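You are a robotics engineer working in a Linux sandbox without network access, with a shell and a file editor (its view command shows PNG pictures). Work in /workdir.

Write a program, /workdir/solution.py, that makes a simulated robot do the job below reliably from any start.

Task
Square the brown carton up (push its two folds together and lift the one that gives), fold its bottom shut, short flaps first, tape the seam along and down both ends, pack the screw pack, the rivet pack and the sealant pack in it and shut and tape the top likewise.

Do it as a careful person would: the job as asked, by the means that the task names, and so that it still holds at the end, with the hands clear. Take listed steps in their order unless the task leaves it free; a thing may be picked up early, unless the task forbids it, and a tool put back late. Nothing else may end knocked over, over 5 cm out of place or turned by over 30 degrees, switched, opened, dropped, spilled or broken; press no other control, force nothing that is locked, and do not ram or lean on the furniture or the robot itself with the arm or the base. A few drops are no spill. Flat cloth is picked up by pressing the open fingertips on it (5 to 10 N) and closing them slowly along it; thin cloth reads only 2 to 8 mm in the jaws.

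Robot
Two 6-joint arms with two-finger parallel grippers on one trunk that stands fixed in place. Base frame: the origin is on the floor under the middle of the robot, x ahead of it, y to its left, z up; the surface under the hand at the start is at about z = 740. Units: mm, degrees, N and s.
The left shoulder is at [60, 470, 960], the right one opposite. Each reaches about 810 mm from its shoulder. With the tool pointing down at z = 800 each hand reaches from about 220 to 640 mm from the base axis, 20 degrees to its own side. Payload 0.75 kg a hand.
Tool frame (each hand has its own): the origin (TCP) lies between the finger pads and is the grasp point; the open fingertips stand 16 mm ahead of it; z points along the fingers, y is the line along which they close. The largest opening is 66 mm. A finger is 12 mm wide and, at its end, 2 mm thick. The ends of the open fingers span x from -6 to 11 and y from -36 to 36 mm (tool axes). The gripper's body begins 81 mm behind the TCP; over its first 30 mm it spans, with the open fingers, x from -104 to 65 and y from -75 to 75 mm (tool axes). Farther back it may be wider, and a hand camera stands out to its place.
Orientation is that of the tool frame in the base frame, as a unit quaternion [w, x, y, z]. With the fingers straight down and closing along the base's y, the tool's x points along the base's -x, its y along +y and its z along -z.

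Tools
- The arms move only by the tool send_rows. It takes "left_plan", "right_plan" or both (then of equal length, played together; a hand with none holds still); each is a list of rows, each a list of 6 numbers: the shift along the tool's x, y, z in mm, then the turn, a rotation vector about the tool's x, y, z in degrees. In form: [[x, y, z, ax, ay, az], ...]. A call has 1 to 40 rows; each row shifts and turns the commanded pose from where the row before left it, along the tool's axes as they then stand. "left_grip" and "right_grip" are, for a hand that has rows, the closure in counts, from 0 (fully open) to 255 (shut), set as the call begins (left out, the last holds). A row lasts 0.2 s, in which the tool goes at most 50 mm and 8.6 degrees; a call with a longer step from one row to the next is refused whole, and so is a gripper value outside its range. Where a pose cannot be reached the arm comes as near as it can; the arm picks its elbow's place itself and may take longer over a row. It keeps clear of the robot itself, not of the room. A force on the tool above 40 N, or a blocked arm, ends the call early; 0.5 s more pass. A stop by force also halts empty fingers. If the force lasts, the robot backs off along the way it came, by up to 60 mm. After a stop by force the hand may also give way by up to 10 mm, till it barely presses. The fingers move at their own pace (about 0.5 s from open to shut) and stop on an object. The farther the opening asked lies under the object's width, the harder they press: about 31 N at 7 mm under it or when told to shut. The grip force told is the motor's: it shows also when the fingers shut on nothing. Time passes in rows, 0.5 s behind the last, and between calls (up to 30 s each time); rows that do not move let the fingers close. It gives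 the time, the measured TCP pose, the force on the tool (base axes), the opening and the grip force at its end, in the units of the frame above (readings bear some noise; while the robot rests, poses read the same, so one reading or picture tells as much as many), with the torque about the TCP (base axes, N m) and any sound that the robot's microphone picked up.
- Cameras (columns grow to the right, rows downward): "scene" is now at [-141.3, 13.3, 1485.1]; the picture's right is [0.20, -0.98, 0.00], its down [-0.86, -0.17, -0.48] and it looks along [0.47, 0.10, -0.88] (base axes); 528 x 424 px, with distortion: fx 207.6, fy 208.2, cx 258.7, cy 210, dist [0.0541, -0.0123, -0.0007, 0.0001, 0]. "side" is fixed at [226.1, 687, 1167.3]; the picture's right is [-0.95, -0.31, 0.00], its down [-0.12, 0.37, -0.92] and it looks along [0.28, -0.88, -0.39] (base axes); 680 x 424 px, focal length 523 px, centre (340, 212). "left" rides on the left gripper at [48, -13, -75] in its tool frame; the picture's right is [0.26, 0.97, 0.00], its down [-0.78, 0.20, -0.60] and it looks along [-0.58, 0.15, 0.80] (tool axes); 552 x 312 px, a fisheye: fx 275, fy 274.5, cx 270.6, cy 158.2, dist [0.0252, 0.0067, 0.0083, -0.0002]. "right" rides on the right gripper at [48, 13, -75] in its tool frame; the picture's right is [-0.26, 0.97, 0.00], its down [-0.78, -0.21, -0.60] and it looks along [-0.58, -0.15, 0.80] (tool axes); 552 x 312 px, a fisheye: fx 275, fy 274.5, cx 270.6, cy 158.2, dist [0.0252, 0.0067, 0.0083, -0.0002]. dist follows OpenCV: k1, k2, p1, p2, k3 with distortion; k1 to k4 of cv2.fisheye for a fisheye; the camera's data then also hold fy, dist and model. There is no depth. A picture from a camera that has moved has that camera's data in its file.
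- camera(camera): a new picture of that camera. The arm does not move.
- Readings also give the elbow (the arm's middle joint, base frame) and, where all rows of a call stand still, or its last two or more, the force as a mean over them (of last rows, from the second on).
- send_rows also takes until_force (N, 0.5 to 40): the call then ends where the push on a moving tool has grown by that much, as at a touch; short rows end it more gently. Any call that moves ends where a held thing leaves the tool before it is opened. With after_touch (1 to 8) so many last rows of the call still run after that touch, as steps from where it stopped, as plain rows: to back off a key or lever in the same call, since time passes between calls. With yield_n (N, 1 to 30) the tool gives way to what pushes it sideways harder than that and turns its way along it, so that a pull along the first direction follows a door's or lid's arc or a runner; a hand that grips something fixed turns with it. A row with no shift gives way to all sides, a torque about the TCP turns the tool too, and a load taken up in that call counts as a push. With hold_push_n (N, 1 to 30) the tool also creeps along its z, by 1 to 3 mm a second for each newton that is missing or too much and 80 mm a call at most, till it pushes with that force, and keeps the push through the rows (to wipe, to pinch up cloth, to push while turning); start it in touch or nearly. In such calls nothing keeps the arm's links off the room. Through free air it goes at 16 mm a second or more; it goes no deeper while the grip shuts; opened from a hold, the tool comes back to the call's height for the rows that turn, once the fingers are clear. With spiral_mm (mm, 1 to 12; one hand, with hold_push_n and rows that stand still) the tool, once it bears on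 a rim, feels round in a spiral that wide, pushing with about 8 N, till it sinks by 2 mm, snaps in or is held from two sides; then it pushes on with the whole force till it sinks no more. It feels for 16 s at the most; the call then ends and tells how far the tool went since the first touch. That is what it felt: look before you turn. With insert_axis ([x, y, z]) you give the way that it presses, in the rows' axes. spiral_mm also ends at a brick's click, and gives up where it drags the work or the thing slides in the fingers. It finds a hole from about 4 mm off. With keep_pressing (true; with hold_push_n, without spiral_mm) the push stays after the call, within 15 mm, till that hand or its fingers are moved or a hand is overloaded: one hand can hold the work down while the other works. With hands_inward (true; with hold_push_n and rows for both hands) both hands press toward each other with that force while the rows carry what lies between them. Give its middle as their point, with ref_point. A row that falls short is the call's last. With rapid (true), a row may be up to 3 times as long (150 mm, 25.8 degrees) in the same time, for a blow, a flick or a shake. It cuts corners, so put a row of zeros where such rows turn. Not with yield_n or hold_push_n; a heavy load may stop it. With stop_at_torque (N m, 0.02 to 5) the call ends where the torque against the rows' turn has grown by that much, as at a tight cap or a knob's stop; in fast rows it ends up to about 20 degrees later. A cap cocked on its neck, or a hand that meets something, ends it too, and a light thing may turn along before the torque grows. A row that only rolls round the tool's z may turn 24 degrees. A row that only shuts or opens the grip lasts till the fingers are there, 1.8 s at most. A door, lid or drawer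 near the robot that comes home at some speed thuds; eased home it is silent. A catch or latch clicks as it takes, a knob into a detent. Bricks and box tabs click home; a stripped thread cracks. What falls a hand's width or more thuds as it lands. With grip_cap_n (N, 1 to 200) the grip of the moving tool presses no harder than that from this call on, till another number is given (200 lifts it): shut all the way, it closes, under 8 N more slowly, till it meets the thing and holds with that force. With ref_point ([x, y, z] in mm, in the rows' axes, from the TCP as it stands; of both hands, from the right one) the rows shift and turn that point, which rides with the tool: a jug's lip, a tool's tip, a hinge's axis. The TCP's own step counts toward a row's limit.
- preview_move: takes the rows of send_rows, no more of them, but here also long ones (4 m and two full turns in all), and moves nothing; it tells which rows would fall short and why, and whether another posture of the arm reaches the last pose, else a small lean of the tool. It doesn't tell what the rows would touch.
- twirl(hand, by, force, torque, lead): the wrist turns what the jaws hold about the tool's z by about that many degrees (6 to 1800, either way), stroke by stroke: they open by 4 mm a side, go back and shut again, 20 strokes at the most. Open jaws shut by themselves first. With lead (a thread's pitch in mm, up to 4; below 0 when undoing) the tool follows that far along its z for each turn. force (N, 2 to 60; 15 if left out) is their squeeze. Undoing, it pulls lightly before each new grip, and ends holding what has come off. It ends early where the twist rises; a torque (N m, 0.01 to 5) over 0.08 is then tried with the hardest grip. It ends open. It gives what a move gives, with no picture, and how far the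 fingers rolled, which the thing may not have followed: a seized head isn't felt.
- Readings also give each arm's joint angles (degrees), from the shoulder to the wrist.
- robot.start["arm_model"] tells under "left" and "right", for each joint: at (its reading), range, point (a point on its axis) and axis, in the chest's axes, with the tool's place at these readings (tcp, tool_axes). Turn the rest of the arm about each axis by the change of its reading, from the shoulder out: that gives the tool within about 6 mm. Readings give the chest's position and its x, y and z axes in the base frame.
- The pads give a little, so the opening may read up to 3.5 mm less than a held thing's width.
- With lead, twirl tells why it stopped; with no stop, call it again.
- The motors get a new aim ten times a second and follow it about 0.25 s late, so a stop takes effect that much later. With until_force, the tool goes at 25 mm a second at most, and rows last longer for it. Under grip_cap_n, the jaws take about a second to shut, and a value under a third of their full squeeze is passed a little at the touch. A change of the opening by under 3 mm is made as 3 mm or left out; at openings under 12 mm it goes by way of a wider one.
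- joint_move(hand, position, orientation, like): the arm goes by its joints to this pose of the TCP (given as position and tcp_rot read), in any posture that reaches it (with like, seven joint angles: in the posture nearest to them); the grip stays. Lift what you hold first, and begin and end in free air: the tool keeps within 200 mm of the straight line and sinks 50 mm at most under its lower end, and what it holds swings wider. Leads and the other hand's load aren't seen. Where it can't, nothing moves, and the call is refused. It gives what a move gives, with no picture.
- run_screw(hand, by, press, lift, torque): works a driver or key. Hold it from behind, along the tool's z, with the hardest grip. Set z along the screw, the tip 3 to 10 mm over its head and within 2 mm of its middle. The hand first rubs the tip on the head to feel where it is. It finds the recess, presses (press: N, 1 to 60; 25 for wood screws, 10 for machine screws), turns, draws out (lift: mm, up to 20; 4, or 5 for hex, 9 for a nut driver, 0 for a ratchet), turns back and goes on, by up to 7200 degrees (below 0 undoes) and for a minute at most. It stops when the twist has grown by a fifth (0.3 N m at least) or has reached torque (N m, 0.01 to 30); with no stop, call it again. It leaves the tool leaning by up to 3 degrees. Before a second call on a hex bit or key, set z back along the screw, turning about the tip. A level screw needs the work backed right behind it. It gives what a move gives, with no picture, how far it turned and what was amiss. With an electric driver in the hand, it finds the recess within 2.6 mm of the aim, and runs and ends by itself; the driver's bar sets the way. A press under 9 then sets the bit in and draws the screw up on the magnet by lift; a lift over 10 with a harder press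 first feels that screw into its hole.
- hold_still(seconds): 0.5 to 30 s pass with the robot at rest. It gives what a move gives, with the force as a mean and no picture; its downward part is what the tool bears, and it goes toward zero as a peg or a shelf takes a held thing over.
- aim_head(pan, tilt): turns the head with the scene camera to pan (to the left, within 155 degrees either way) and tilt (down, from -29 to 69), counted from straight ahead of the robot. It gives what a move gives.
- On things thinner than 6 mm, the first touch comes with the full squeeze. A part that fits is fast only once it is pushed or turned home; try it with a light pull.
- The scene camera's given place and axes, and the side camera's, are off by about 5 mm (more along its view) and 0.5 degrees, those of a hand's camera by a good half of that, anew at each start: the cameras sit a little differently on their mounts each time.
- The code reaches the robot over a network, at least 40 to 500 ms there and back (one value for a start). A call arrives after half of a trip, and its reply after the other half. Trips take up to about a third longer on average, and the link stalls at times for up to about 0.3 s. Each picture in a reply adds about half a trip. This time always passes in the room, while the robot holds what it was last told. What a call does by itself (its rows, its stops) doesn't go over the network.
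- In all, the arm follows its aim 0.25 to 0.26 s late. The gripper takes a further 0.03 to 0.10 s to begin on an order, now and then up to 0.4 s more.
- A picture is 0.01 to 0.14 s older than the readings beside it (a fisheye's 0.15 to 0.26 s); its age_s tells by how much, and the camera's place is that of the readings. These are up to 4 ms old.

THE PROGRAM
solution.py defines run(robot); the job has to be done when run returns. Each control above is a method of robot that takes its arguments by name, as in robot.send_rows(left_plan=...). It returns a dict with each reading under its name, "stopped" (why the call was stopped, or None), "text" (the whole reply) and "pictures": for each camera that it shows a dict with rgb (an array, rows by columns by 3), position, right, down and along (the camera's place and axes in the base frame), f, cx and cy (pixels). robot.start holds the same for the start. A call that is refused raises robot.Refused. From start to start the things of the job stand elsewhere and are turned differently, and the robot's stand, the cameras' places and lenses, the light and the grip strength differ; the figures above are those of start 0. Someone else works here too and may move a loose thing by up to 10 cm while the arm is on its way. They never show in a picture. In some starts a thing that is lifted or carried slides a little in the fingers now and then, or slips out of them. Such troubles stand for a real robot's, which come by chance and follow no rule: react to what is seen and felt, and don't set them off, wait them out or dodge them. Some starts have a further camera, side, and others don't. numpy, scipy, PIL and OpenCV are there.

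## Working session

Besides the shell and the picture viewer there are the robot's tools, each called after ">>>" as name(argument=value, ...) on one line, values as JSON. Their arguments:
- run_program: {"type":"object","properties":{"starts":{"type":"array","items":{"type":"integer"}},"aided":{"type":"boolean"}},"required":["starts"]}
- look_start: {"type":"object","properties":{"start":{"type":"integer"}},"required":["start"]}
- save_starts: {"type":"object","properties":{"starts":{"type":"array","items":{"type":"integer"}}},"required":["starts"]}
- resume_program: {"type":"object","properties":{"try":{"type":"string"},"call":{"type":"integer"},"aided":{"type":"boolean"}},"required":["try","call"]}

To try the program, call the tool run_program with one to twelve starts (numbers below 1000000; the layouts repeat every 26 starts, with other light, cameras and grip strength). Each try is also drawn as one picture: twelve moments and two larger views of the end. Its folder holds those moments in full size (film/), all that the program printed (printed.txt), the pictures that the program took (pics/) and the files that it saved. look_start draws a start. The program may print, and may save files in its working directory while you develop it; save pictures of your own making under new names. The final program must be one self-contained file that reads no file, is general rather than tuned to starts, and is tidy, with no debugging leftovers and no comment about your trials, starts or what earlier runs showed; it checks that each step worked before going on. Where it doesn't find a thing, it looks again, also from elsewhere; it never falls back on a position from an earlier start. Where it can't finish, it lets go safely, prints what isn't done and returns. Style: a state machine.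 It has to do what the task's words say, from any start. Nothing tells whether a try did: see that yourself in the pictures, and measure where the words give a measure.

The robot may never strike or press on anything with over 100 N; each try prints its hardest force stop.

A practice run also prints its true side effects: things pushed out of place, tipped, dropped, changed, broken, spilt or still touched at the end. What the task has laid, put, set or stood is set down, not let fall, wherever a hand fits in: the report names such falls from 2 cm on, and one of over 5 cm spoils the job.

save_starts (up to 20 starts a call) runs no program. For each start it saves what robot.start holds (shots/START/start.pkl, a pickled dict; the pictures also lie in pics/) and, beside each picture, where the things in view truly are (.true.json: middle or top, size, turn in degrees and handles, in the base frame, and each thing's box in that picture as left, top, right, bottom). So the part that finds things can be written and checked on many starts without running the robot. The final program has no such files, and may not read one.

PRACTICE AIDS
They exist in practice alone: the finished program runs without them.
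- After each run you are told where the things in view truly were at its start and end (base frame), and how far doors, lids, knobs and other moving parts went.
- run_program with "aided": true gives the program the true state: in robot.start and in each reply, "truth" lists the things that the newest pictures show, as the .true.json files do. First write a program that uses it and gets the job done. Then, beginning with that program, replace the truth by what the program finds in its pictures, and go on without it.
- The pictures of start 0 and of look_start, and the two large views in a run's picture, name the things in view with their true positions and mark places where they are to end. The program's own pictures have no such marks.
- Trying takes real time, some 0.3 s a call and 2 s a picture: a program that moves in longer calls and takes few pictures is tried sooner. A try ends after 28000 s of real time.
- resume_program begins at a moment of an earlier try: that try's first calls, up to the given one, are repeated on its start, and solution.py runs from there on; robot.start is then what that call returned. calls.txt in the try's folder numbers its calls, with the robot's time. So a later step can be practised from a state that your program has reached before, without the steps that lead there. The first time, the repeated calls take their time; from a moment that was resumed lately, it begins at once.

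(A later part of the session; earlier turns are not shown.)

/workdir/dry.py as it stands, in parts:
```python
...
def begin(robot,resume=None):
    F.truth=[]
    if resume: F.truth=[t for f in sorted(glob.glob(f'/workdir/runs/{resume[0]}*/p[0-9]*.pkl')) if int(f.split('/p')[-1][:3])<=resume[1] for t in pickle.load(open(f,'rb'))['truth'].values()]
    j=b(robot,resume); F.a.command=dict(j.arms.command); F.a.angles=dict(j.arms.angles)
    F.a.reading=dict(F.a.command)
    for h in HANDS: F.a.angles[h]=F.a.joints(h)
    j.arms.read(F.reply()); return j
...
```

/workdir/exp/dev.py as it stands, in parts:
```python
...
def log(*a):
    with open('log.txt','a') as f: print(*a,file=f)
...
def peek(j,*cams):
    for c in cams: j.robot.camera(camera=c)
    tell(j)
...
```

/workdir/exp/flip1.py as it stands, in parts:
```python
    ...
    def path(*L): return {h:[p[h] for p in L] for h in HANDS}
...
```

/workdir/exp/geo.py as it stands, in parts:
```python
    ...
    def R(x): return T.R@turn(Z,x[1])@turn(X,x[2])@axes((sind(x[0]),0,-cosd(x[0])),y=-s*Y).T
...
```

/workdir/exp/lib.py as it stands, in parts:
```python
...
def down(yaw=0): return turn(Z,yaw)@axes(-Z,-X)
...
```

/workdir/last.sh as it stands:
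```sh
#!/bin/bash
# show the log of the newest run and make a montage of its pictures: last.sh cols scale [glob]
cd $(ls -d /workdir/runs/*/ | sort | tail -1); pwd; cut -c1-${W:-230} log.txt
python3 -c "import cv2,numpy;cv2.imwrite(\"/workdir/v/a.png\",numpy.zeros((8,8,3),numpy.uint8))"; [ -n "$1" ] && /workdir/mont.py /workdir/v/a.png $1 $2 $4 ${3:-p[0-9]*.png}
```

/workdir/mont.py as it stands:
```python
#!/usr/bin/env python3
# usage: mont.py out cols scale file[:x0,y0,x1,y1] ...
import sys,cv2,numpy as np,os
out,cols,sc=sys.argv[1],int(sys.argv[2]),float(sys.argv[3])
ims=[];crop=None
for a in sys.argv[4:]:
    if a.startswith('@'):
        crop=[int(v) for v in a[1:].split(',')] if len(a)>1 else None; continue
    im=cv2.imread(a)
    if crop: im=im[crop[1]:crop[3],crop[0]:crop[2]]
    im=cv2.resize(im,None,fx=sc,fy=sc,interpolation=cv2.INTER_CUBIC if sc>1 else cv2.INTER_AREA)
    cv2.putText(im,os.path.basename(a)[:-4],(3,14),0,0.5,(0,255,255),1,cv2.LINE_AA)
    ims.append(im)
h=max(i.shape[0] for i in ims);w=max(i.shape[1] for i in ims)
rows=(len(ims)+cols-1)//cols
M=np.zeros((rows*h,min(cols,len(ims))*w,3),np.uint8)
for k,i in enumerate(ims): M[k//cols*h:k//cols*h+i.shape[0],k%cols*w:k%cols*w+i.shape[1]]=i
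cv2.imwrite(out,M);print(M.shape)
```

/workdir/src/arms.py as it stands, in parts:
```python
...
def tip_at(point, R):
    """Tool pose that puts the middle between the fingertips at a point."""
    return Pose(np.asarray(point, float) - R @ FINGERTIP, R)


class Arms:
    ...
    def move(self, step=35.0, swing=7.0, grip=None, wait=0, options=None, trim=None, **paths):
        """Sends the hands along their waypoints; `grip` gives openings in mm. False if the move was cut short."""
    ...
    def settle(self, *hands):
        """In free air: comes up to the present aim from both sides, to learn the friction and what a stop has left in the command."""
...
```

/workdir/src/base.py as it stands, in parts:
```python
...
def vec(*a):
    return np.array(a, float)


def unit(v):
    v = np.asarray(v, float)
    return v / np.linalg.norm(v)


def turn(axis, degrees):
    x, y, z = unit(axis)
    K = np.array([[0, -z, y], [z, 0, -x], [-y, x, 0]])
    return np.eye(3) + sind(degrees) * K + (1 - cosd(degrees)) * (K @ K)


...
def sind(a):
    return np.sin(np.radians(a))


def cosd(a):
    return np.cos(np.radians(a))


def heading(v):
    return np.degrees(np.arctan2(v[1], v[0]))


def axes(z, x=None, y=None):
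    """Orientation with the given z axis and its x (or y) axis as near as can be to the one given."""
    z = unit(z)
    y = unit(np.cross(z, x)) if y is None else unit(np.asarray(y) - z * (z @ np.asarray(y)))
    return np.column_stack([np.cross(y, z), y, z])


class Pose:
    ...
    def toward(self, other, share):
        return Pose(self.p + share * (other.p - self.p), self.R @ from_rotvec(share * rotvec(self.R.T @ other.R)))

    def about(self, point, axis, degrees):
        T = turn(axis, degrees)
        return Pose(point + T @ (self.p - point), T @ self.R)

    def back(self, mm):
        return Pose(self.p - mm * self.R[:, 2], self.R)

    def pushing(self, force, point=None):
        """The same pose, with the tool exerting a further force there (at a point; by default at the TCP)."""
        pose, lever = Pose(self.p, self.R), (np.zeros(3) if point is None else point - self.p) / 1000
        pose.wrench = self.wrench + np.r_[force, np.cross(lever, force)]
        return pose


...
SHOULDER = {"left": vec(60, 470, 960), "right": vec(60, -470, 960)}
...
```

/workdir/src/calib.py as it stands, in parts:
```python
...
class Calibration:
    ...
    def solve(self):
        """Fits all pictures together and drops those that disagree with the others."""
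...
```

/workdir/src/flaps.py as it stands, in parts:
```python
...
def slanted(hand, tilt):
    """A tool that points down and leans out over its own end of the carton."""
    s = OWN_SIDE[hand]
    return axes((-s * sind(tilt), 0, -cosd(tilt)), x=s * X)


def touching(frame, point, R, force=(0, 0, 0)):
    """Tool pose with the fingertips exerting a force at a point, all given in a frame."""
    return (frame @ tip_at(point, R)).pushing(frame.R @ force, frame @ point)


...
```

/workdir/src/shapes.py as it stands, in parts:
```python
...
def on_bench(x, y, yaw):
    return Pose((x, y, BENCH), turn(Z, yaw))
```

```bash
cd /workdir && cat runs/012*/solution.py | tail -22; cut -c1-140 runs/012*/log.txt | head -20; cat runs/014*/solution.py | tail -16; cut -c1-140 runs/014*/log.txt | head -26
```

```text
import sys; sys.path.insert(0,'/workdir/exp')
from dev import *
def run(robot):
    j=begin(robot,('010',33)); a=j.arms
    C=j.flat
    def tip(x,z,tilt,y=0):
        d=vec(sind(tilt),0,-cosd(tilt))
        return C@tip_at((x,y,z),axes(d,x=-Z-np.sign(tilt)*X))
    J=lambda h,p:a.solve(h,p,PARK)
    a.move(left=J('left',tip(-150,120,15)),right=J('right',tip(310,120,-15)),grip=dict(left=45,right=45))
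    a.move(left=tip(-135,12,15),right=tip(310,12,-15))
    a.move(left=tip(-135,-5,15),right=tip(310,-5,-15),step=5)
    a.move(left=tip(-101,-3,19),right=tip(255,-3,-20),step=4)
    a.move(right=tip(255,30,-20),step=3); peek(j,'side')
    for th,push in ((20,25),(30,12),(45,0),(60,0)):
        a.move(left=tip(-122+push*.6,-3,19+th/3),right=tip(120+170*cosd(th)-push,170*sind(th)-5,-20-th/4),step=5); peek(j,'side')
    mark(j)
    peek(j,'scene','left','right')
#34 t71 L[422 9 878] e[0 3 2] a1 F[-6 7 0] w44.8 R[425 -453 881] e[1 3 5] a1 F[0 0 2] w44.8
#35 t72 L[424 -5 770] e[1 4 2] a0 F[-6 8 1] w44.8 R[426 -453 773] e[1 3 5] a1 F[1 -1 2] w44.8
#36 t74 L[425 -6 757] e[2 3 6] a0 F[-7 8 5] w45.2 R[425 -453 758] e[1 4 6] a1 F[-5 -1 12] w45.2
#37 t78 L[439 -21 757] e[15 21 4] a2 F[-14 27 13] w46.4 R[431 -446 758] e[7 -43 5] a3 F[-5 -27 14] w46.0
#38 t81 R[430 -443 782] e[5 -41 -4] a4 F[2 -20 -2] w44.8
   truth@39: Kbf=0 Ktf=0 Kw=170 [carton 435 -148 742 y-91 t0] ftf=0 lbf=0 ltf=0 lw=10 [gun 446 -568 769 y16 t0] rbf=-0 rtf=-0 rw=10
#40 t82 L[442 -17 758] e[19 17 5] a1 F[2 10 13] w46.0 R[427 -437 806] e[3 -33 -3] a3 F[0 -19 2] w44.8
   truth@41: Kbf=0 Ktf=0 Kw=161 [carton 436 -147 742 y-91 t0] fbf=0 ftf=0 lbf=0 ltf=0 lw=19 [gun 446 -568 769 y16 t0] rbf=-0 rw=19
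#42 t85 L[441 -15 758] e[18 10 6] a2 F[6 3 6] w44.8 R[425 -426 832] e[1 -21 -4] a2 F[-1 -11 1] w44.8
   truth@43: Kbf=0 Ktf=0 Kw=151 [carton 435 -147 743 y-92 t1] fbf=0 ftf=0 lbf=0 ltf=0 lw=29 [gun 446 -568 769 y16 t0] rbf=-0 rw=29
#44 t87 L[439 -13 758] e[16 5 6] a2 F[8 -3 4] w44.1 R[423 -401 866] e[-1 -10 -5] a2 F[1 -5 -1] w45.2
   truth@45: Kbf=0 Ktf=0 Kw=136 [carton 433 -146 743 y-92 t1] fbf=0 ftf=0 lbf=0 ltf=0 lw=44 rbf=-0 rtf=-0 rw=44
#46 t90 L[439 -11 758] e[16 5 7] a2 F[8 -1 3] w44.5 R[423 -364 892] e[-1 -7 -5] a1 F[0 -4 -1] w45.2
   truth@47: Kbf=0 Ktf=0 Kw=120 [carton 432 -145 744 y-92 t1] fbf=0 ftf=0 lbf=0 ltf=0 lw=60 rbf=-0 rtf=-0 rw=60
== checkpoint 48 
   truth@51: Kbf=0 Ktf=0 Kw=119 [carton 432 -145 744 y-92 t1] fbf=0 ftf=0 lbf=0 ltf=0 lw=61 [gun 446 -568 769 y16 t0] rbf=-0 rtf=-0 rw=61
    def tip(x,z,tilt,side,y=0):
        d=vec(sind(tilt),0,-cosd(tilt))
        return C@tip_at((x,y,z),axes(d,x=side*X))
    def R(th,tilt,r=172):
        d=vec(sind(tilt),0,-cosd(tilt)); Q=axes(d,x=X)
        return C@Pose(vec(122+r*cosd(th),0,4+r*sind(th))-Q@vec(-7,0,0),Q)
    for th,tilt in ((60,-10),(72,10),(84,20)):
        a.move(right=R(th,tilt),step=6); peek(j,'side')
    a.move(right=R(88,28,166),step=6); peek(j,'side')
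    a.move(left=[tip(-150,30,40,-1),tip(-300,150,30,-1)]); peek(j,'side')
    mark(j)
    for th in (100,110,120):
        a.move(right=R(th,30,166),step=6); peek(j,'side')
    a.move(right=[R(th,30,170) for th in (110,100,90,80,70)],step=6); peek(j,'side')
    a.move(right=a.aim('right')+vec(0,-50,50)); peek(j,'side')
    mark(j)
#49 t93 R[423 -367 890] e[-1 -7 -2] a1 F[-3 -3 -1] w44.8
   truth@50: Kbf=0 Ktf=0 Kw=121 [carton 432 -145 744 y-92 t1] fbf=0 ftf=0 lbf=0 ltf=0 lw=59 [gun 446 -568 769 y16 t0] rbf=-0 rtf=-0 rw=59
#51 t95 R[423 -334 910] e[-1 -7 1] a1 F[-4 -4 -1] w44.8
   truth@52: Kbf=0 Ktf=0 Kw=110 [carton 433 -145 745 y-92 t1] fbf=0 ftf=0 lbf=0 ltf=0 lw=70 rbf=-0 rtf=-0 rw=70
#53 t98 R[423 -298 920] e[0 -7 2] a1 F[-4 -5 -1] w44.8
   truth@54: Kbf=0 Ktf=0 Kw=98 [carton 432 -146 745 y-92 t1] fbf=0 ftf=0 lbf=0 ltf=0 lw=83 [gun 446 -568 769 y16 t0] rbf=-0 rtf=-0 rw=82
#55 t99 R[425 -285 921] e[2 -6 8] a1 F[-5 -5 5] w44.8
   truth@56: Kbf=0 Ktf=0 Kw=93 [carton 432 -146 745 y-92 t1] fbf=0 ftf=0 lbf=0 ltf=0 lw=87 [gun 446 -568 769 y16 t0] rbf=-0 rtf=-0 rw=87
#57 t102 L[423 157 902] e[1 -3 -4] a0 F[6 -3 -2] w44.8
   truth@58: Kbf=0 Ktf=0 Kw=94 [carton 432 -145 742 y-91 t0] fbf=-0 ftf=0 lbf=0 ltf=0 lw=86 [gun 446 -568 769 y16 t0] rbf=-0 rtf=-0 rw=86
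== checkpoint 59 
#60 t105 R[426 -249 920] e[3 -5 9] a1 F[-3 -5 5] w45.2
   truth@61: Kbf=0 Ktf=0 Kw=82 [carton 432 -145 742 y-91 t0] fbf=-0 ftf=0 lbf=0 ltf=0 lw=98 [gun 446 -568 769 y16 t0] rbf=-0 rtf=-0 rw=98
#62 t107 R[427 -219 913] e[4 -2 10] a1 F[-3 -3 6] w45.2
   truth@63: Kbf=0 Ktf=0 Kw=72 [carton 432 -145 742 y-91 t0] fbf=0 ftf=0 lbf=0 ltf=0 lw=108 [gun 446 -568 769 y16 t0] rbf=-0 rtf=-0 rw=108
#64 t108 R[425 -191 900] e[2 0 9] a1 F[-4 -3 4] w45.2
   truth@65: Kbf=0 Ktf=0 Kw=60 [carton 429 -149 742 y-92 t0] fbf=0 ftf=0 lbf=0 ltf=0 lw=120 [gun 446 -568 769 y16 t0] rbf=-0 rtf=-0 rw=120
#66 t114 R[426 -332 914] e[2 -1 7] a1 F[2 -1 9] w44.8
   truth@67: Kbf=0 Ktf=0 Kw=107 [carton 430 -155 742 y-92 t1] fbf=0 ftf=1 lbf=0 ltf=0 lw=73 rbf=-0 rtf=-0 rw=73
#68 t116 R[424 -377 953] e[1 4 -4] a1 F[5 4 -1] w44.8
   truth@69: Kbf=0 Ktf=0 Kw=124 [carton 430 -155 742 y-92 t0] fbf=0 ftf=1 lbf=0 ltf=0 lw=56 [gun 446 -568 769 y16 t0] rbf=-0 rtf=-0 rw=56
== checkpoint 70 
```

```bash
cd /workdir && cp solution.py exp/fold5.py && cat > solution.py <<'E'
import sys; sys.path.insert(0,'/workdir/exp')
from geo import *
def run(robot):
    j=begin(robot,('010',33)); a=j.arms; fake=robot.__class__.__name__=='Fake'
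    C=j.flat; a.unsettled=set(HANDS)
    def here():
        nonlocal C
        peek(j,'scene')
        if not fake: t=j.robot.seen['brown carton']; C=on_bench(t['centre'][0]-3,t['centre'][1],t['yaw'])
    def P(C,h,x,z=0,F=(0,0,0)): return touching(C,vec(x,0,min(13,7.3+(x+120)*.035)+2+z),slanted(h,dict(left=38,right=5)[h]),F)
    def drag(spots,move,N):
        D=C@Pose((85,0,0))@Pose((*move[:2],0),turn(Z,move[2]))@Pose((-85,0,0)); log('want',D.p.round(),heading(D.R[:,0]).round())
        a.move(**{h:a.solve(h,P(C,h,x,40),PARK) for h,x in spots.items()}); a.settle(*spots)
        a.move(step=8,**{h:[P(C,h,x),P(C,h,x,0,-N*Z)] for h,x in spots.items()})
        def way(h,x): u=unit(D@(x,0,0)-C@(x,0,0)+1e-6)*(np.linalg.norm(D@(x,0,0)-C@(x,0,0))>3); return [P(C.toward(D,s),h,x,0,-N*Z).pushing(.4*N*u) for s in(.1,.4,.7,1)]
        a.move(step=10,swing=3,**{h:way(h,x) for h,x in spots.items()})
        a.move(step=15,**{h:[P(D,h,x,0,-N*Z),P(D,h,x),P(D,h,x,40)] for h,x in spots.items()}); here()
    drag(dict(right=85),(-20,60,0),8)
    drag(dict(right=85),(0,0,-20),8)
    drag(dict(right=240),(0,-60,0),6)
    drag(dict(right=240,left=-90),(0,0,20),7)
    drag(dict(right=240,left=-90),(10,10,-12),7)
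E
./dry.py
```

```text
Traceback (most recent call last):
  File "/workdir/./dry.py", line 41, in <module>
    runpy.run_path('/workdir/solution.py')['run'](F); print('dry ok, time',round(F.t))
    ~~~~~~~~~~~~~~~~~~~~~~~~~~~~~~~~~~~~~~~~~~~~~^^^
  File "/workdir/solution.py", line 22, in run
    drag(dict(right=240,left=-90),(10,10,-12),7)
    ~~~~^^^^^^^^^^^^^^^^^^^^^^^^^^^^^^^^^^^^^^^^
  File "/workdir/solution.py", line 16, in drag
    a.move(step=10,swing=3,**{h:way(h,x) for h,x in spots.items()})
    ~~~~~~^^^^^^^^^^^^^^^^^^^^^^^^^^^^^^^^^^^^^^^^^^^^^^^^^^^^^^^^^
  File "/workdir/exp/dev.py", line 28, in _logged
    P=a.robot; P.ex=[]; ok=_move(a,*p,**k); o=f"#{P.n} t{P.clock:.0f}"
                           ~~~~~^^^^^^^^^^
  File "/workdir/src/arms.py", line 101, in move
    lines, ends = self.plan({h: p if isinstance(p, list) else [p] for h, p in paths.items()}, step, swing, trim or {})
                  ~~~~~~~~~^^^^^^^^^^^^^^^^^^^^^^^^^^^^^^^^^^^^^^^^^^^^^^^^^^^^^^^^^^^^^^^^^^^^^^^^^^^^^^^^^^^^^^^^^^^
  File "/workdir/src/arms.py", line 89, in plan
    for h, rows in self.leg(now, goals, step, swing).items():
                   ~~~~~~~~^^^^^^^^^^^^^^^^^^^^^^^^^
  File "/workdir/src/arms.py", line 71, in leg
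    raise Trouble(f"the {h} hand cannot get to {goal.p.round()}")
dev.Trouble: the left hand cannot get to [471. -62. 765.]
```

>>> resume_program(try="010_start75", call=33, aided=true)

```text
start 75: the program crashed; ended at 93 s after 17 calls; force stops 0; side effects: none; picture: runs/049_start75/film.png
truly, at the start (base frame, mm): brown carton middle [426.0, -145.0, 742.0], turned -90.0 degrees; screw pack middle [327.0, 110.0, 760.0], turned -103.0 degrees; brown carton inside top [382.0, -145.0, 828.0], turned -90.0 degrees; rivet pack middle [467.0, 156.0, 758.0], turned -95.0 degrees; sealant pack middle [556.0, 111.0, 757.0], turned -10.0 degrees; brown carton left wall middle [426.0, -110.0, 749.0], turned to 2.0 degrees (shut 90.0, open 0.0); brown carton left bottom flap middle [336.0, -110.0, 749.0], turned to 0.0 degrees (shut 90.0, open 0.0); brown carton front bottom flap middle [333.0, -145.0, 742.0], turned to 0.0 degrees (shut 90.0, open 0.0); brown carton back wall middle [427.0, -315.0, 752.0], turned to 178.0 degrees (shut 90.0, open 0.0); brown carton back bottom flap middle [334.0, -315.0, 752.0], turned to 0.0 degrees (shut 90.0, open 0.0); brown carton left top flap middle [516.0, -109.0, 749.0], turned to 0.0 degrees (shut 90.0, open 0.0); brown carton front top flap middle [520.0, -144.0, 742.0], turned to 0.0 degrees (shut 90.0, open 0.0); brown carton right bottom flap middle [338.0, -350.0, 745.0], turned to -0.0 degrees (shut 90.0, open 0.0); brown carton right wall middle [428.0, -350.0, 745.0], turned to 2.0 degrees (shut 90.0, open 0.0); brown carton back top flap middle [521.0, -314.0, 752.0], turned to 0.0 degrees (shut 90.0, open 0.0); brown carton right top flap middle [517.0, -349.0, 745.0], turned to -0.0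 degrees (shut 90.0, open 0.0)
truly, at the end (base frame, mm): brown carton middle [502.0, -132.0, 742.0], turned -103.0 degrees; screw pack middle [327.0, 110.0, 760.0], turned -103.0 degrees; brown carton inside top [459.0, -122.0, 828.0], turned -103.0 degrees; rivet pack middle [467.0, 156.0, 758.0], turned -95.0 degrees; sealant pack middle [556.0, 111.0, 757.0], turned -10.0 degrees; brown carton right wall middle [455.0, -332.0, 745.0], turned to 2.0 degrees (shut 90.0, open 0.0); brown carton back wall middle [463.0, -297.0, 752.0], turned to 178.0 degrees (shut 90.0, open 0.0); brown carton right bottom flap middle [368.0, -311.0, 745.0], turned to 0.0 degrees (shut 90.0, open 0.0); brown carton back bottom flap middle [372.0, -276.0, 752.0], turned to 0.0 degrees (shut 90.0, open 0.0); brown carton right top flap middle [543.0, -352.0, 745.0], turned to 0.0 degrees (shut 90.0, open 0.0); brown carton back top flap middle [555.0, -319.0, 752.0], turned to 0.0 degrees (shut 90.0, open 0.0); red tape gun middle [446.0, -568.0, 769.0], turned 16.0 degrees; brown carton front bottom flap middle [411.0, -111.0, 742.0], turned to 0.0 degrees (shut 90.0, open 0.0); brown carton front top flap middle [594.0, -154.0, 742.0], turned to 0.0 degrees (shut 90.0, open 0.0); brown carton left wall middle [511.0, -98.0, 749.0], turned to 2.0 degrees (shut 90.0, open 0.0); brown carton left bottom flap middle [423.0, -77.0, 749.0], turned to 0.0 degrees (shut 90.0, open 0.0)
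truly, parts that move: brown carton left wall turns from 90 (shut) to 0 (open) degrees: 2 at the start, 2 to 2 on the way, 2 at the end; brown carton left bottom flap turns from 90 (shut) to 0 (open) degrees: 0 at the start, 0 to 0 on the way, 0 at the end; brown carton front bottom flap turns from 90 (shut) to 0 (open) degrees: 0 at the start, 0 to 0 on the way, 0 at the end; brown carton back wall turns from 90 (shut) to 0 (open) degrees: 178 at the start, 178 to 178 on the way, 178 at the end; brown carton back bottom flap turns from 90 (shut) to 0 (open) degrees: 0 at the start, 0 to 0 on the way, 0 at the end; brown carton left top flap turns from 90 (shut) to 0 (open) degrees: 0 at the start, 0 to 0 on the way, 0 at the end; brown carton front top flap turns from 90 (shut) to 0 (open) degrees: 0 at the start, 0 to 0 on the way, 0 at the end; brown carton right bottom flap turns from 90 (shut) to 0 (open) degrees: -0 at the start, -0 to -0 on the way, 0 at the end
Traceback (most recent call last):
  File "solution.py", line 21, in run
    drag(dict(right=240,left=-90),(0,0,20),7)
    ~~~~^^^^^^^^^^^^^^^^^^^^^^^^^^^^^^^^^^^^^
  File "solution.py", line 13, in drag
    a.move(**{h:a.solve(h,P(C,h,x,40),PARK) for h,x in spots.items()}); a.settle(*spots)
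    ~~~~~~^^^^^^^^^^^^^^^^^^^^^^^^^^^^^^^^^^^^^^^^^^^^^^^^^^^^^^^^^^^^
  File "/workdir/exp/dev.py", line 28, in _logged
    P=a.robot; P.ex=[]; ok=_move(a,*p,**k); o=f"#{P.n} t{P.clock:.0f}"
                           ~~~~~^^^^^^^^^^
  File "/workdir/src/arms.py", line 101, in move
    lines, ends = self.plan({h: p if isinstance(p, list) else [p] for h, p in paths.items()}, step, swing, trim or {})
                  ~~~~~~~~~^^^^^^^^^^^^^^^^^^^^^^^^^^^^^^^^^^^^^^^^^^^^^^^^^^^^^^^^^^^^^^^^^^^^^^^^^^^^^^^^^^^^^^^^^^^
  File "/workdir/src/arms.py", line 89, in plan
    for h, rows in self.leg(now, goals, step, swing).items():
                   ~~~~~~~~^^^^^^^^^^^^^^^^^^^^^^^^^
  File "/workdir/src/arms.py", line 73, in leg
    after = now[h] + share * (goal - now[h])
                              ~~~~~^~~~~~~~
TypeError: unsupported operand type(s) for -: 'NoneType' and 'float'
```

```bash
cd /workdir && ./last.sh | sed 's/\[gun.*//'
```

```text
/workdir/runs/049_start75
want [ 483. -125.  740.] -90.0
#34 t70 R[421 -228 808] e[-2 0 -3] a1 F[1 0 2] w66
#35 t71 R[425 -228 809] e[1 0 -2] a0 F[-5 -3 1] w66
#36 t73 R[421 -228 810] e[-2 1 -1] a1 F[5 3 -3] w66
#37 t75 R[422 -228 770] e[-1 1 -1] a0 F[0 0 11] w66
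#38 t77 R[480 -208 770] e[-4 0 -1] a1 F[-8 -3 9] w65
#39 t79 R[482 -209 809] e[-1 -1 -2] a1 F[1 0 -3] w66
   truth@40: [carton 468 -131 742 y-84 t0]
want [ 494. -133.  740.] -104.0
#41 t80 R[474 -214 811] e[0 0 0] a0 F[6 3 -2] w66
#42 t82 R[473 -214 770] e[0 0 -2] a1 F[1 1 11] w66
#43 t84 R[476 -217 770] e[1 -3 -1] a0 F[3 0 10] w66
#44 t86 R[471 -219 809] e[-3 -5 -2] a1 F[1 0 -3] w66
   truth@45: [carton 469 -131 742 y-84 t0]
want [ 406. -137.  740.] -84.0
#46 t87 R[492 -367 812] e[1 1 1] a1 F[4 1 -3] w66
#47 t89 R[488 -367 766] e[-3 1 -5] a1 F[0 1 3] w66
#48 t91 R[428 -375 767] e[-3 0 -4] a1 F[5 1 -3] w66
#49 t93 R[428 -375 810] e[-3 0 -1] a1 F[0 0 -4] w66
   truth@50: [carton 502 -132 742 y-103 t0] 
want [ 470. -130.  740.] -83.0
```

```bash
cd /workdir
grep -n "move" runs/039*/solution.py | head -8 | cut -c1-260
cat > src/shapes.py <<'E'
# ---------------------------------------------------------------- shapes of things

BENCH = 740.0
BOARD, FLAP = 3.6, 86.0
END, SIDE, RIM = 121.8, 86.8, 46.8      # from the carton's middle to its end walls, long walls and short flaps' creases
LEFT, RIGHT, NEAR, FAR = range(4)
PACKS = {"screw pack": vec(50, 26, 20), "rivet pack": vec(35, 24, 18), "sealant pack": vec(67.5, 20, 17)}
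CORNERS = np.array(list(itertools.product((-1, 1), repeat=3)), float)


def on_bench(x, y, yaw):
    return Pose((x, y, BENCH), turn(Z, yaw))


def yaw_of(pose):
    return heading(pose.R[:, 0])


class Block:
    """A box, given by the pose of its middle and its half sizes."""

    def __init__(self, pose, half):
        self.pose, self.half = pose, np.asarray(half, float)

    def corners(self):
        return self.pose @ (CORNERS * self.half)

    def footprint(self):
        """Points all over its middle plane."""
        x, y = np.meshgrid(*(np.linspace(-h, h, 2 + int(h / 10)) for h in self.half[:2]))
        return self.pose @ np.stack([x.ravel(), y.ravel(), 0 * x.ravel()], 1)

    def distance(self, points):
        d = np.abs((points - self.pose.p) @ self.pose.R) - self.half
        return (np.linalg.norm(np.maximum(d, 0), axis=-1) + np.minimum(d.max(-1), 0)).min()


def clearance(points, blocks):
    return min((block.distance(points) for block in blocks), default=np.inf)


def pack_block(name, pose):
    return Block(pose + PACKS[name][2] * Z, PACKS[name])


def flat_block(pose):
    return Block(pose @ Pose((86, 0, 10)), (208, 137, 10))


def gun_blocks(pose):
    return [Block(pose @ Pose(middle), half) for middle, half in
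            (((37, 9, 0), (50, 52, 29)), ((-85, -18, 0), (70, 12, 29)), ((115, -35, 0), (40, 30, 29)))]


@functools.cache
def hand_points(opening):
    """Points on the surface of a gripper, in its tool frame."""
    g = opening / 2
    parts = [[(16, -2, 10, s * g, s * (g + 2)), (-21, -14, 17, s * (g + 4), s * (g + 16)), (-72, -24, 26, s * (g + 8), s * (g + 36))]
             for s in (-1, 1)]
    parts += [[(-77, -30, 30, -62, 62), (-98, -32, 32, -62, 62)], [(-70, 36, 62, -24, 24), (-95, 36, 65, -24, 24)],
              [(-96, -104, -65, -21, 21), (-136, -110, -36, -21, 21)], [(-98, -36, 22, -25, 25), (-160, -28, 28, -28, 28), (-220, -28, 28, -28, 28)]]
    slices = [np.add(a, f * np.subtract(b, a)) for part in parts for a, b in zip(part, part[1:]) for f in np.linspace(0, 1, 4)]
    return np.array([(x, y, z) for z, x0, x1, y0, y1 in slices for x in np.linspace(x0, x1, 3) for y in np.linspace(y0, y1, 2 + int(abs(y1 - y0) / 40))])


class Carton:
    """The opened carton. Its frame lies amid the walls: x along the long ones, y across them, z toward the `upper` flaps.

    `corner` is the angle between the near and the left wall. Flaps are listed left, right, near, far; 90 is shut."""

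    def __init__(self, place, lying=0, corner=90.0, upper=(0, 0, 0, 0), lower=0.0):
        self.place, self.lying, self.corner, self.upper, self.lower = place, lying, corner, np.array(upper, float), lower

    def but(self, **changes):
        return Carton(**{**vars(self), **changes})

    def pose(self):
        if self.lying:
            return self.place @ Pose((0, 0, BOARD + (SIDE - BOARD / 2) * sind(self.corner)), turn(X, 90))
        return self.place + (RIM + BOARD + max(FLAP * cosd(self.lower), BOARD / 2)) * Z

    def top(self):
        return self.pose() + RIM * Z

    def panels(self):
        """The four walls, each followed by its upper and its lower flap."""
        pose, across, panels = self.pose(), vec(cosd(self.corner), sind(self.corner), 0), []
        for k, (middle, along) in enumerate(((-120 * X, across), (120 * X, -across), (-85 * across, -X), (85 * across, X))):
            out, length, crease = np.cross(Z, along), (85, 120)[k // 2], RIM + BOARD * (k // 2)
            wall = pose @ Pose(middle + out * BOARD / 2, np.column_stack([along, out, Z]))
            panels.append(Block(wall, (length + BOARD / 2, BOARD / 2, crease)))
            for s, angle in ((1, self.upper[k]), (-1, self.lower)):
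                flap = wall @ Pose((0, 0, s * crease), turn(X, s * angle)) @ Pose((0, 0, s * FLAP / 2))
                panels.append(Block(flap, (length - 3, BOARD / 2, FLAP / 2)))
        return panels
E
cat > src/flaps.py <<'E'
# ---------------------------------------------------------------- tool poses
# Frames of the carton have x along the seam to the right, y away from the robot and z up; `top` lies amid its upper opening.
# The left hand works the left short flap and the near long one, the right hand the other two.

OWN_SIDE = {"left": -1, "right": 1}
ROLLER, ROLLER_RADIUS = vec(141.5, -51, 0), 12.5      # these points are in the tape gun's frame
GUN_HANDLE, GUN_BALANCE, GUN_WEIGHT = vec(-43, -17.9, -2), vec(20, 0, 0), 4.5
PAD_TWIST = 12.0                                      # degrees that the gun turns between the pads for each N m


def slanted(hand, tilt):
    """A tool that points down and leans out over its own end of the carton."""
    s = OWN_SIDE[hand]
    return axes((-s * sind(tilt), 0, -cosd(tilt)), x=s * X)


def touching(frame, point, R, force=(0, 0, 0)):
    """Tool pose with the fingertips exerting a force at a point, all given in a frame."""
    return (frame @ tip_at(point, R)).pushing(frame.R @ force, frame @ point)


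def on_flat(point, force=(0, 0, 0)):
    """The right hand's fingertips on a point of the flat carton, the tool leaning toward its shoulder."""
    out = (point - SHOULDER["right"]) * (1, 1, 0)
    tilt = np.interp(np.linalg.norm(out), (480, 720), (5, 45))
    return touching(Pose(), point, axes(sind(tilt) * unit(out) - cosd(tilt) * Z, x=-out), force)


def on_left_fold(flat, gap=0.0, height=0.0, tilt=19, force=(0, 0, 0)):
    return touching(flat, vec(-END - gap, 0, 2.5 + height), slanted("left", tilt), force)


def on_right_fold(flat, corner, tilt, force=0.0, gap=0.0):
    """The sides of the right hand's fingers bear on the fold that rises, pushing along the carton's diagonal."""
    fold, R = vec(END, 0, 4) + (167 + gap) * vec(cosd(corner), 0, sind(corner)), slanted("right", tilt)
    contact = vec(np.interp(corner, (20, 60), (-5, -7)), 0, np.interp(corner, (20, 60), (9, 0)))
    return (flat @ Pose(fold - R @ contact, R)).pushing(-force * flat.R @ vec(cosd(corner / 2), 0, sind(corner / 2)))


def pinching(carton):
    """The right hand holds the far upper flap from above."""
    return carton.pose() @ Pose((85 * cosd(carton.corner) + 25, 85 * sind(carton.corner) + BOARD / 2, RIM + 36), slanted("right", 10))


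def on_short_flap(top, hand, angle, y=0.0, tilt=None, gap=4.0, force=0.0):
    s = OWN_SIDE[hand]
    along, inward = vec(-s * sind(angle), 0, cosd(angle)), vec(-s * cosd(angle), 0, -sind(angle))
    point = vec(s * END, y, 0) + np.interp(angle, (30, 80), (70, 55)) * along - gap * inward
    return touching(top, point, slanted(hand, tilt or 48 - angle / 6), force * inward)


def on_long_flap(top, hand, angle, spread=0.0, gap=6.0, force=0.0):
    """With the fingers spread, only the outer one bears on the flap."""
    s = OWN_SIDE[hand]
    along, inward = vec(0, -s * sind(angle), cosd(angle)), vec(0, -s * cosd(angle), -sind(angle))
    point = vec(s * 80, s * (SIDE - spread / 2), BOARD) + np.interp(angle, (20, 80), (66, 54)) * along - gap * inward
    return touching(top, point, slanted(hand, 35), force * inward)


def forking(top, hand, angle, force=0.0):
    """The jaws lie on both faces of the long flap, and the inner finger bears on the short flap."""
    s = OWN_SIDE[hand]
    point = vec(s * (END - 50 * sind(angle)), s * SIDE, 7 + 50 * cosd(angle))
    return touching(top, point, slanted(hand, 48), -force * Z)


def on_far_corner(top, height=0.0, force=0.0):
    """The left hand lies low behind the seam and holds the shut carton down."""
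    return touching(top, vec(-95, 58, 12.4 + height), turn(Z, -34) @ slanted("left", 70), -force * Z)


def on_end_wall(place, hand, y, z, roll, gap=0.0, force=0.0):
    s = OWN_SIDE[hand]
    R = turn(Y, -5 * s) @ turn(X, roll) @ axes(-s * X, x=-Z)
    return touching(place, vec(s * (END + 3 + gap), y, z), R, -s * force * X)


def holding_gun(gun, droop=0.0):
    return gun @ Pose(GUN_HANDLE, axes((sind(droop), 0, -cosd(droop)), x=X)).back(9)


def carrying_gun(gun, droop=0.0):
    return holding_gun(gun, droop).pushing(GUN_WEIGHT * Z, gun @ GUN_BALANCE)


def rolling(top, x, z, lean, push=(0, 0)):
    """The gun's roller lies across the seam at x, z over the shut flaps and pushes along x and z; its handle leans to the left."""
    R, roller = top.R @ axes(-Y, x=(sind(lean), 0, -cosd(lean))), top @ (x, 0, z + 1.5 * BOARD)
    gun, force = Pose(roller - R @ ROLLER, R), top.R @ (push[0], 0, push[1])
    handle, balance = gun @ GUN_HANDLE, gun @ GUN_BALANCE
    torque = (np.cross(roller - handle, force) + np.cross(balance - handle, GUN_WEIGHT * Z)) @ R[:, 2] / 1000
    return holding_gun(gun).about(handle, R[:, 2], PAD_TWIST * torque).pushing(GUN_WEIGHT * Z, balance).pushing(force, roller)
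E
sed -i '1i import functools\nimport itertools\n' src/base.py
```

```text
5:    a.settle('left'); a.move(right=a.aim('right')+vec(0,-60,100)); a.settle('right')
9:    a.move(right=a.solve('right',T+240*Z,PARK),step=20,swing=5); peek(j,'scene'); true_gun(j)
10:    a.move(right=[T+60*Z,T],step=12); a.move(grip=dict(right=50),wait=2); a.move(right=[T.back(80),T.back(80)+120*Z,PARK],grip=dict(left=66)); 
20:    a.move(grip=dict(left=66,right=66),**{h:a.solve(h,p,PARK) for h,p in hold(B,240,50,60).items()})
21:    a.move(step=20,**path(hold(B,140,62,40),hold(B,140,62,10))); a.move(step=6,**path(hold(B,140,62,0),hold(B,140,62,0,12))); peek(j,'side')
23:    a.move(step=12,swing=3,**path(hold(B,170,62,0,12),hold(B.toward(B1,.5),170,62,0,12),hold(B1,170,62,0,12))); peek(j,'side')
24:    a.move(step=8,**hold(B1,138,62,0,12)); a.move(step=8,**path(hold(B1,138,62,0),hold(B1,145,62,40))); a.move(**hold(B1,240,50,60)); j.park(*HANDS)
```

```bash
cd /workdir && head -5 src/base.py && wc -l src/*.py && sed -n 6,10p runs/039*/solution.py | cut -c1-240; grep -E "^#27[0-9]|gun al" runs/039*/log.txt | cut -c1-140 | head -12
```

```text
import functools
import itertools

import numpy as np
import cv2
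  145 src/arms.py
  138 src/base.py
  178 src/calib.py
   92 src/flaps.py
   59 src/job.py
   96 src/shapes.py
   66 src/view.py
  774 total
    peek(j,'scene'); G=true_gun(j); g=G.inv()@a.at('right')
    G0=on_bench(441,-568,16)+29*Z
    T=G0@Pose((-85,-17.6,-10),axes((sind(35),0,-cosd(35)),x=-X))
    a.move(right=a.solve('right',T+240*Z,PARK),step=20,swing=5); peek(j,'scene'); true_gun(j)
    a.move(right=[T+60*Z,T],step=12); a.move(grip=dict(right=50),wait=2); a.move(right=[T.back(80),T.back(80)+120*Z,PARK],grip=dict(left=66)); 
      gun al,z,x [50. -3.  2.] tcp [-88. -17. -18.] roller [184.  -7.  68.] lean 14 axis [ 2. -3.]
#271 t398 R[359 -605 987] e[-5 4 -12] a2 F[5 -4 -5] w19
      gun al,z,x [51.  4.  3.] tcp [-88. -21. -19.] roller [473.  -1.   7.] lean 19 axis [ 3. 54.]
#273 t402 R[356 -606 757] e[-8 2 -2] a1 F[-16 6 32] w19
#274 t404 R[356 -605 759] e[-8 3 0] a1 F[-1 1 3] w50
#275 t408 L[374 471 1170] e[0 1 -5] a1 F[-1 0 0] w66 R[372 -470 1174] e[-2 0 -1] a0 F[-1 -1 -4] w50
#277 t413 L[400 70 977] e[-2 1 -16] a2 F[1 0 2] w66 R[441 -317 980] e[-2 0 -12] a2 F[0 0 2] w66
#278 t416 L[403 25 874] e[-4 4 -16] a2 F[-4 4 1] w66 R[433 -271 877] e[-5 -1 -13] a2 F[3 -1 -1] w66
#279 t417 L[406 15 873] e[-2 4 -17] a2 F[-6 16 2] w66 R[432 -261 877] e[-5 -2 -13] a2 F[1 -12 1] w66
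```

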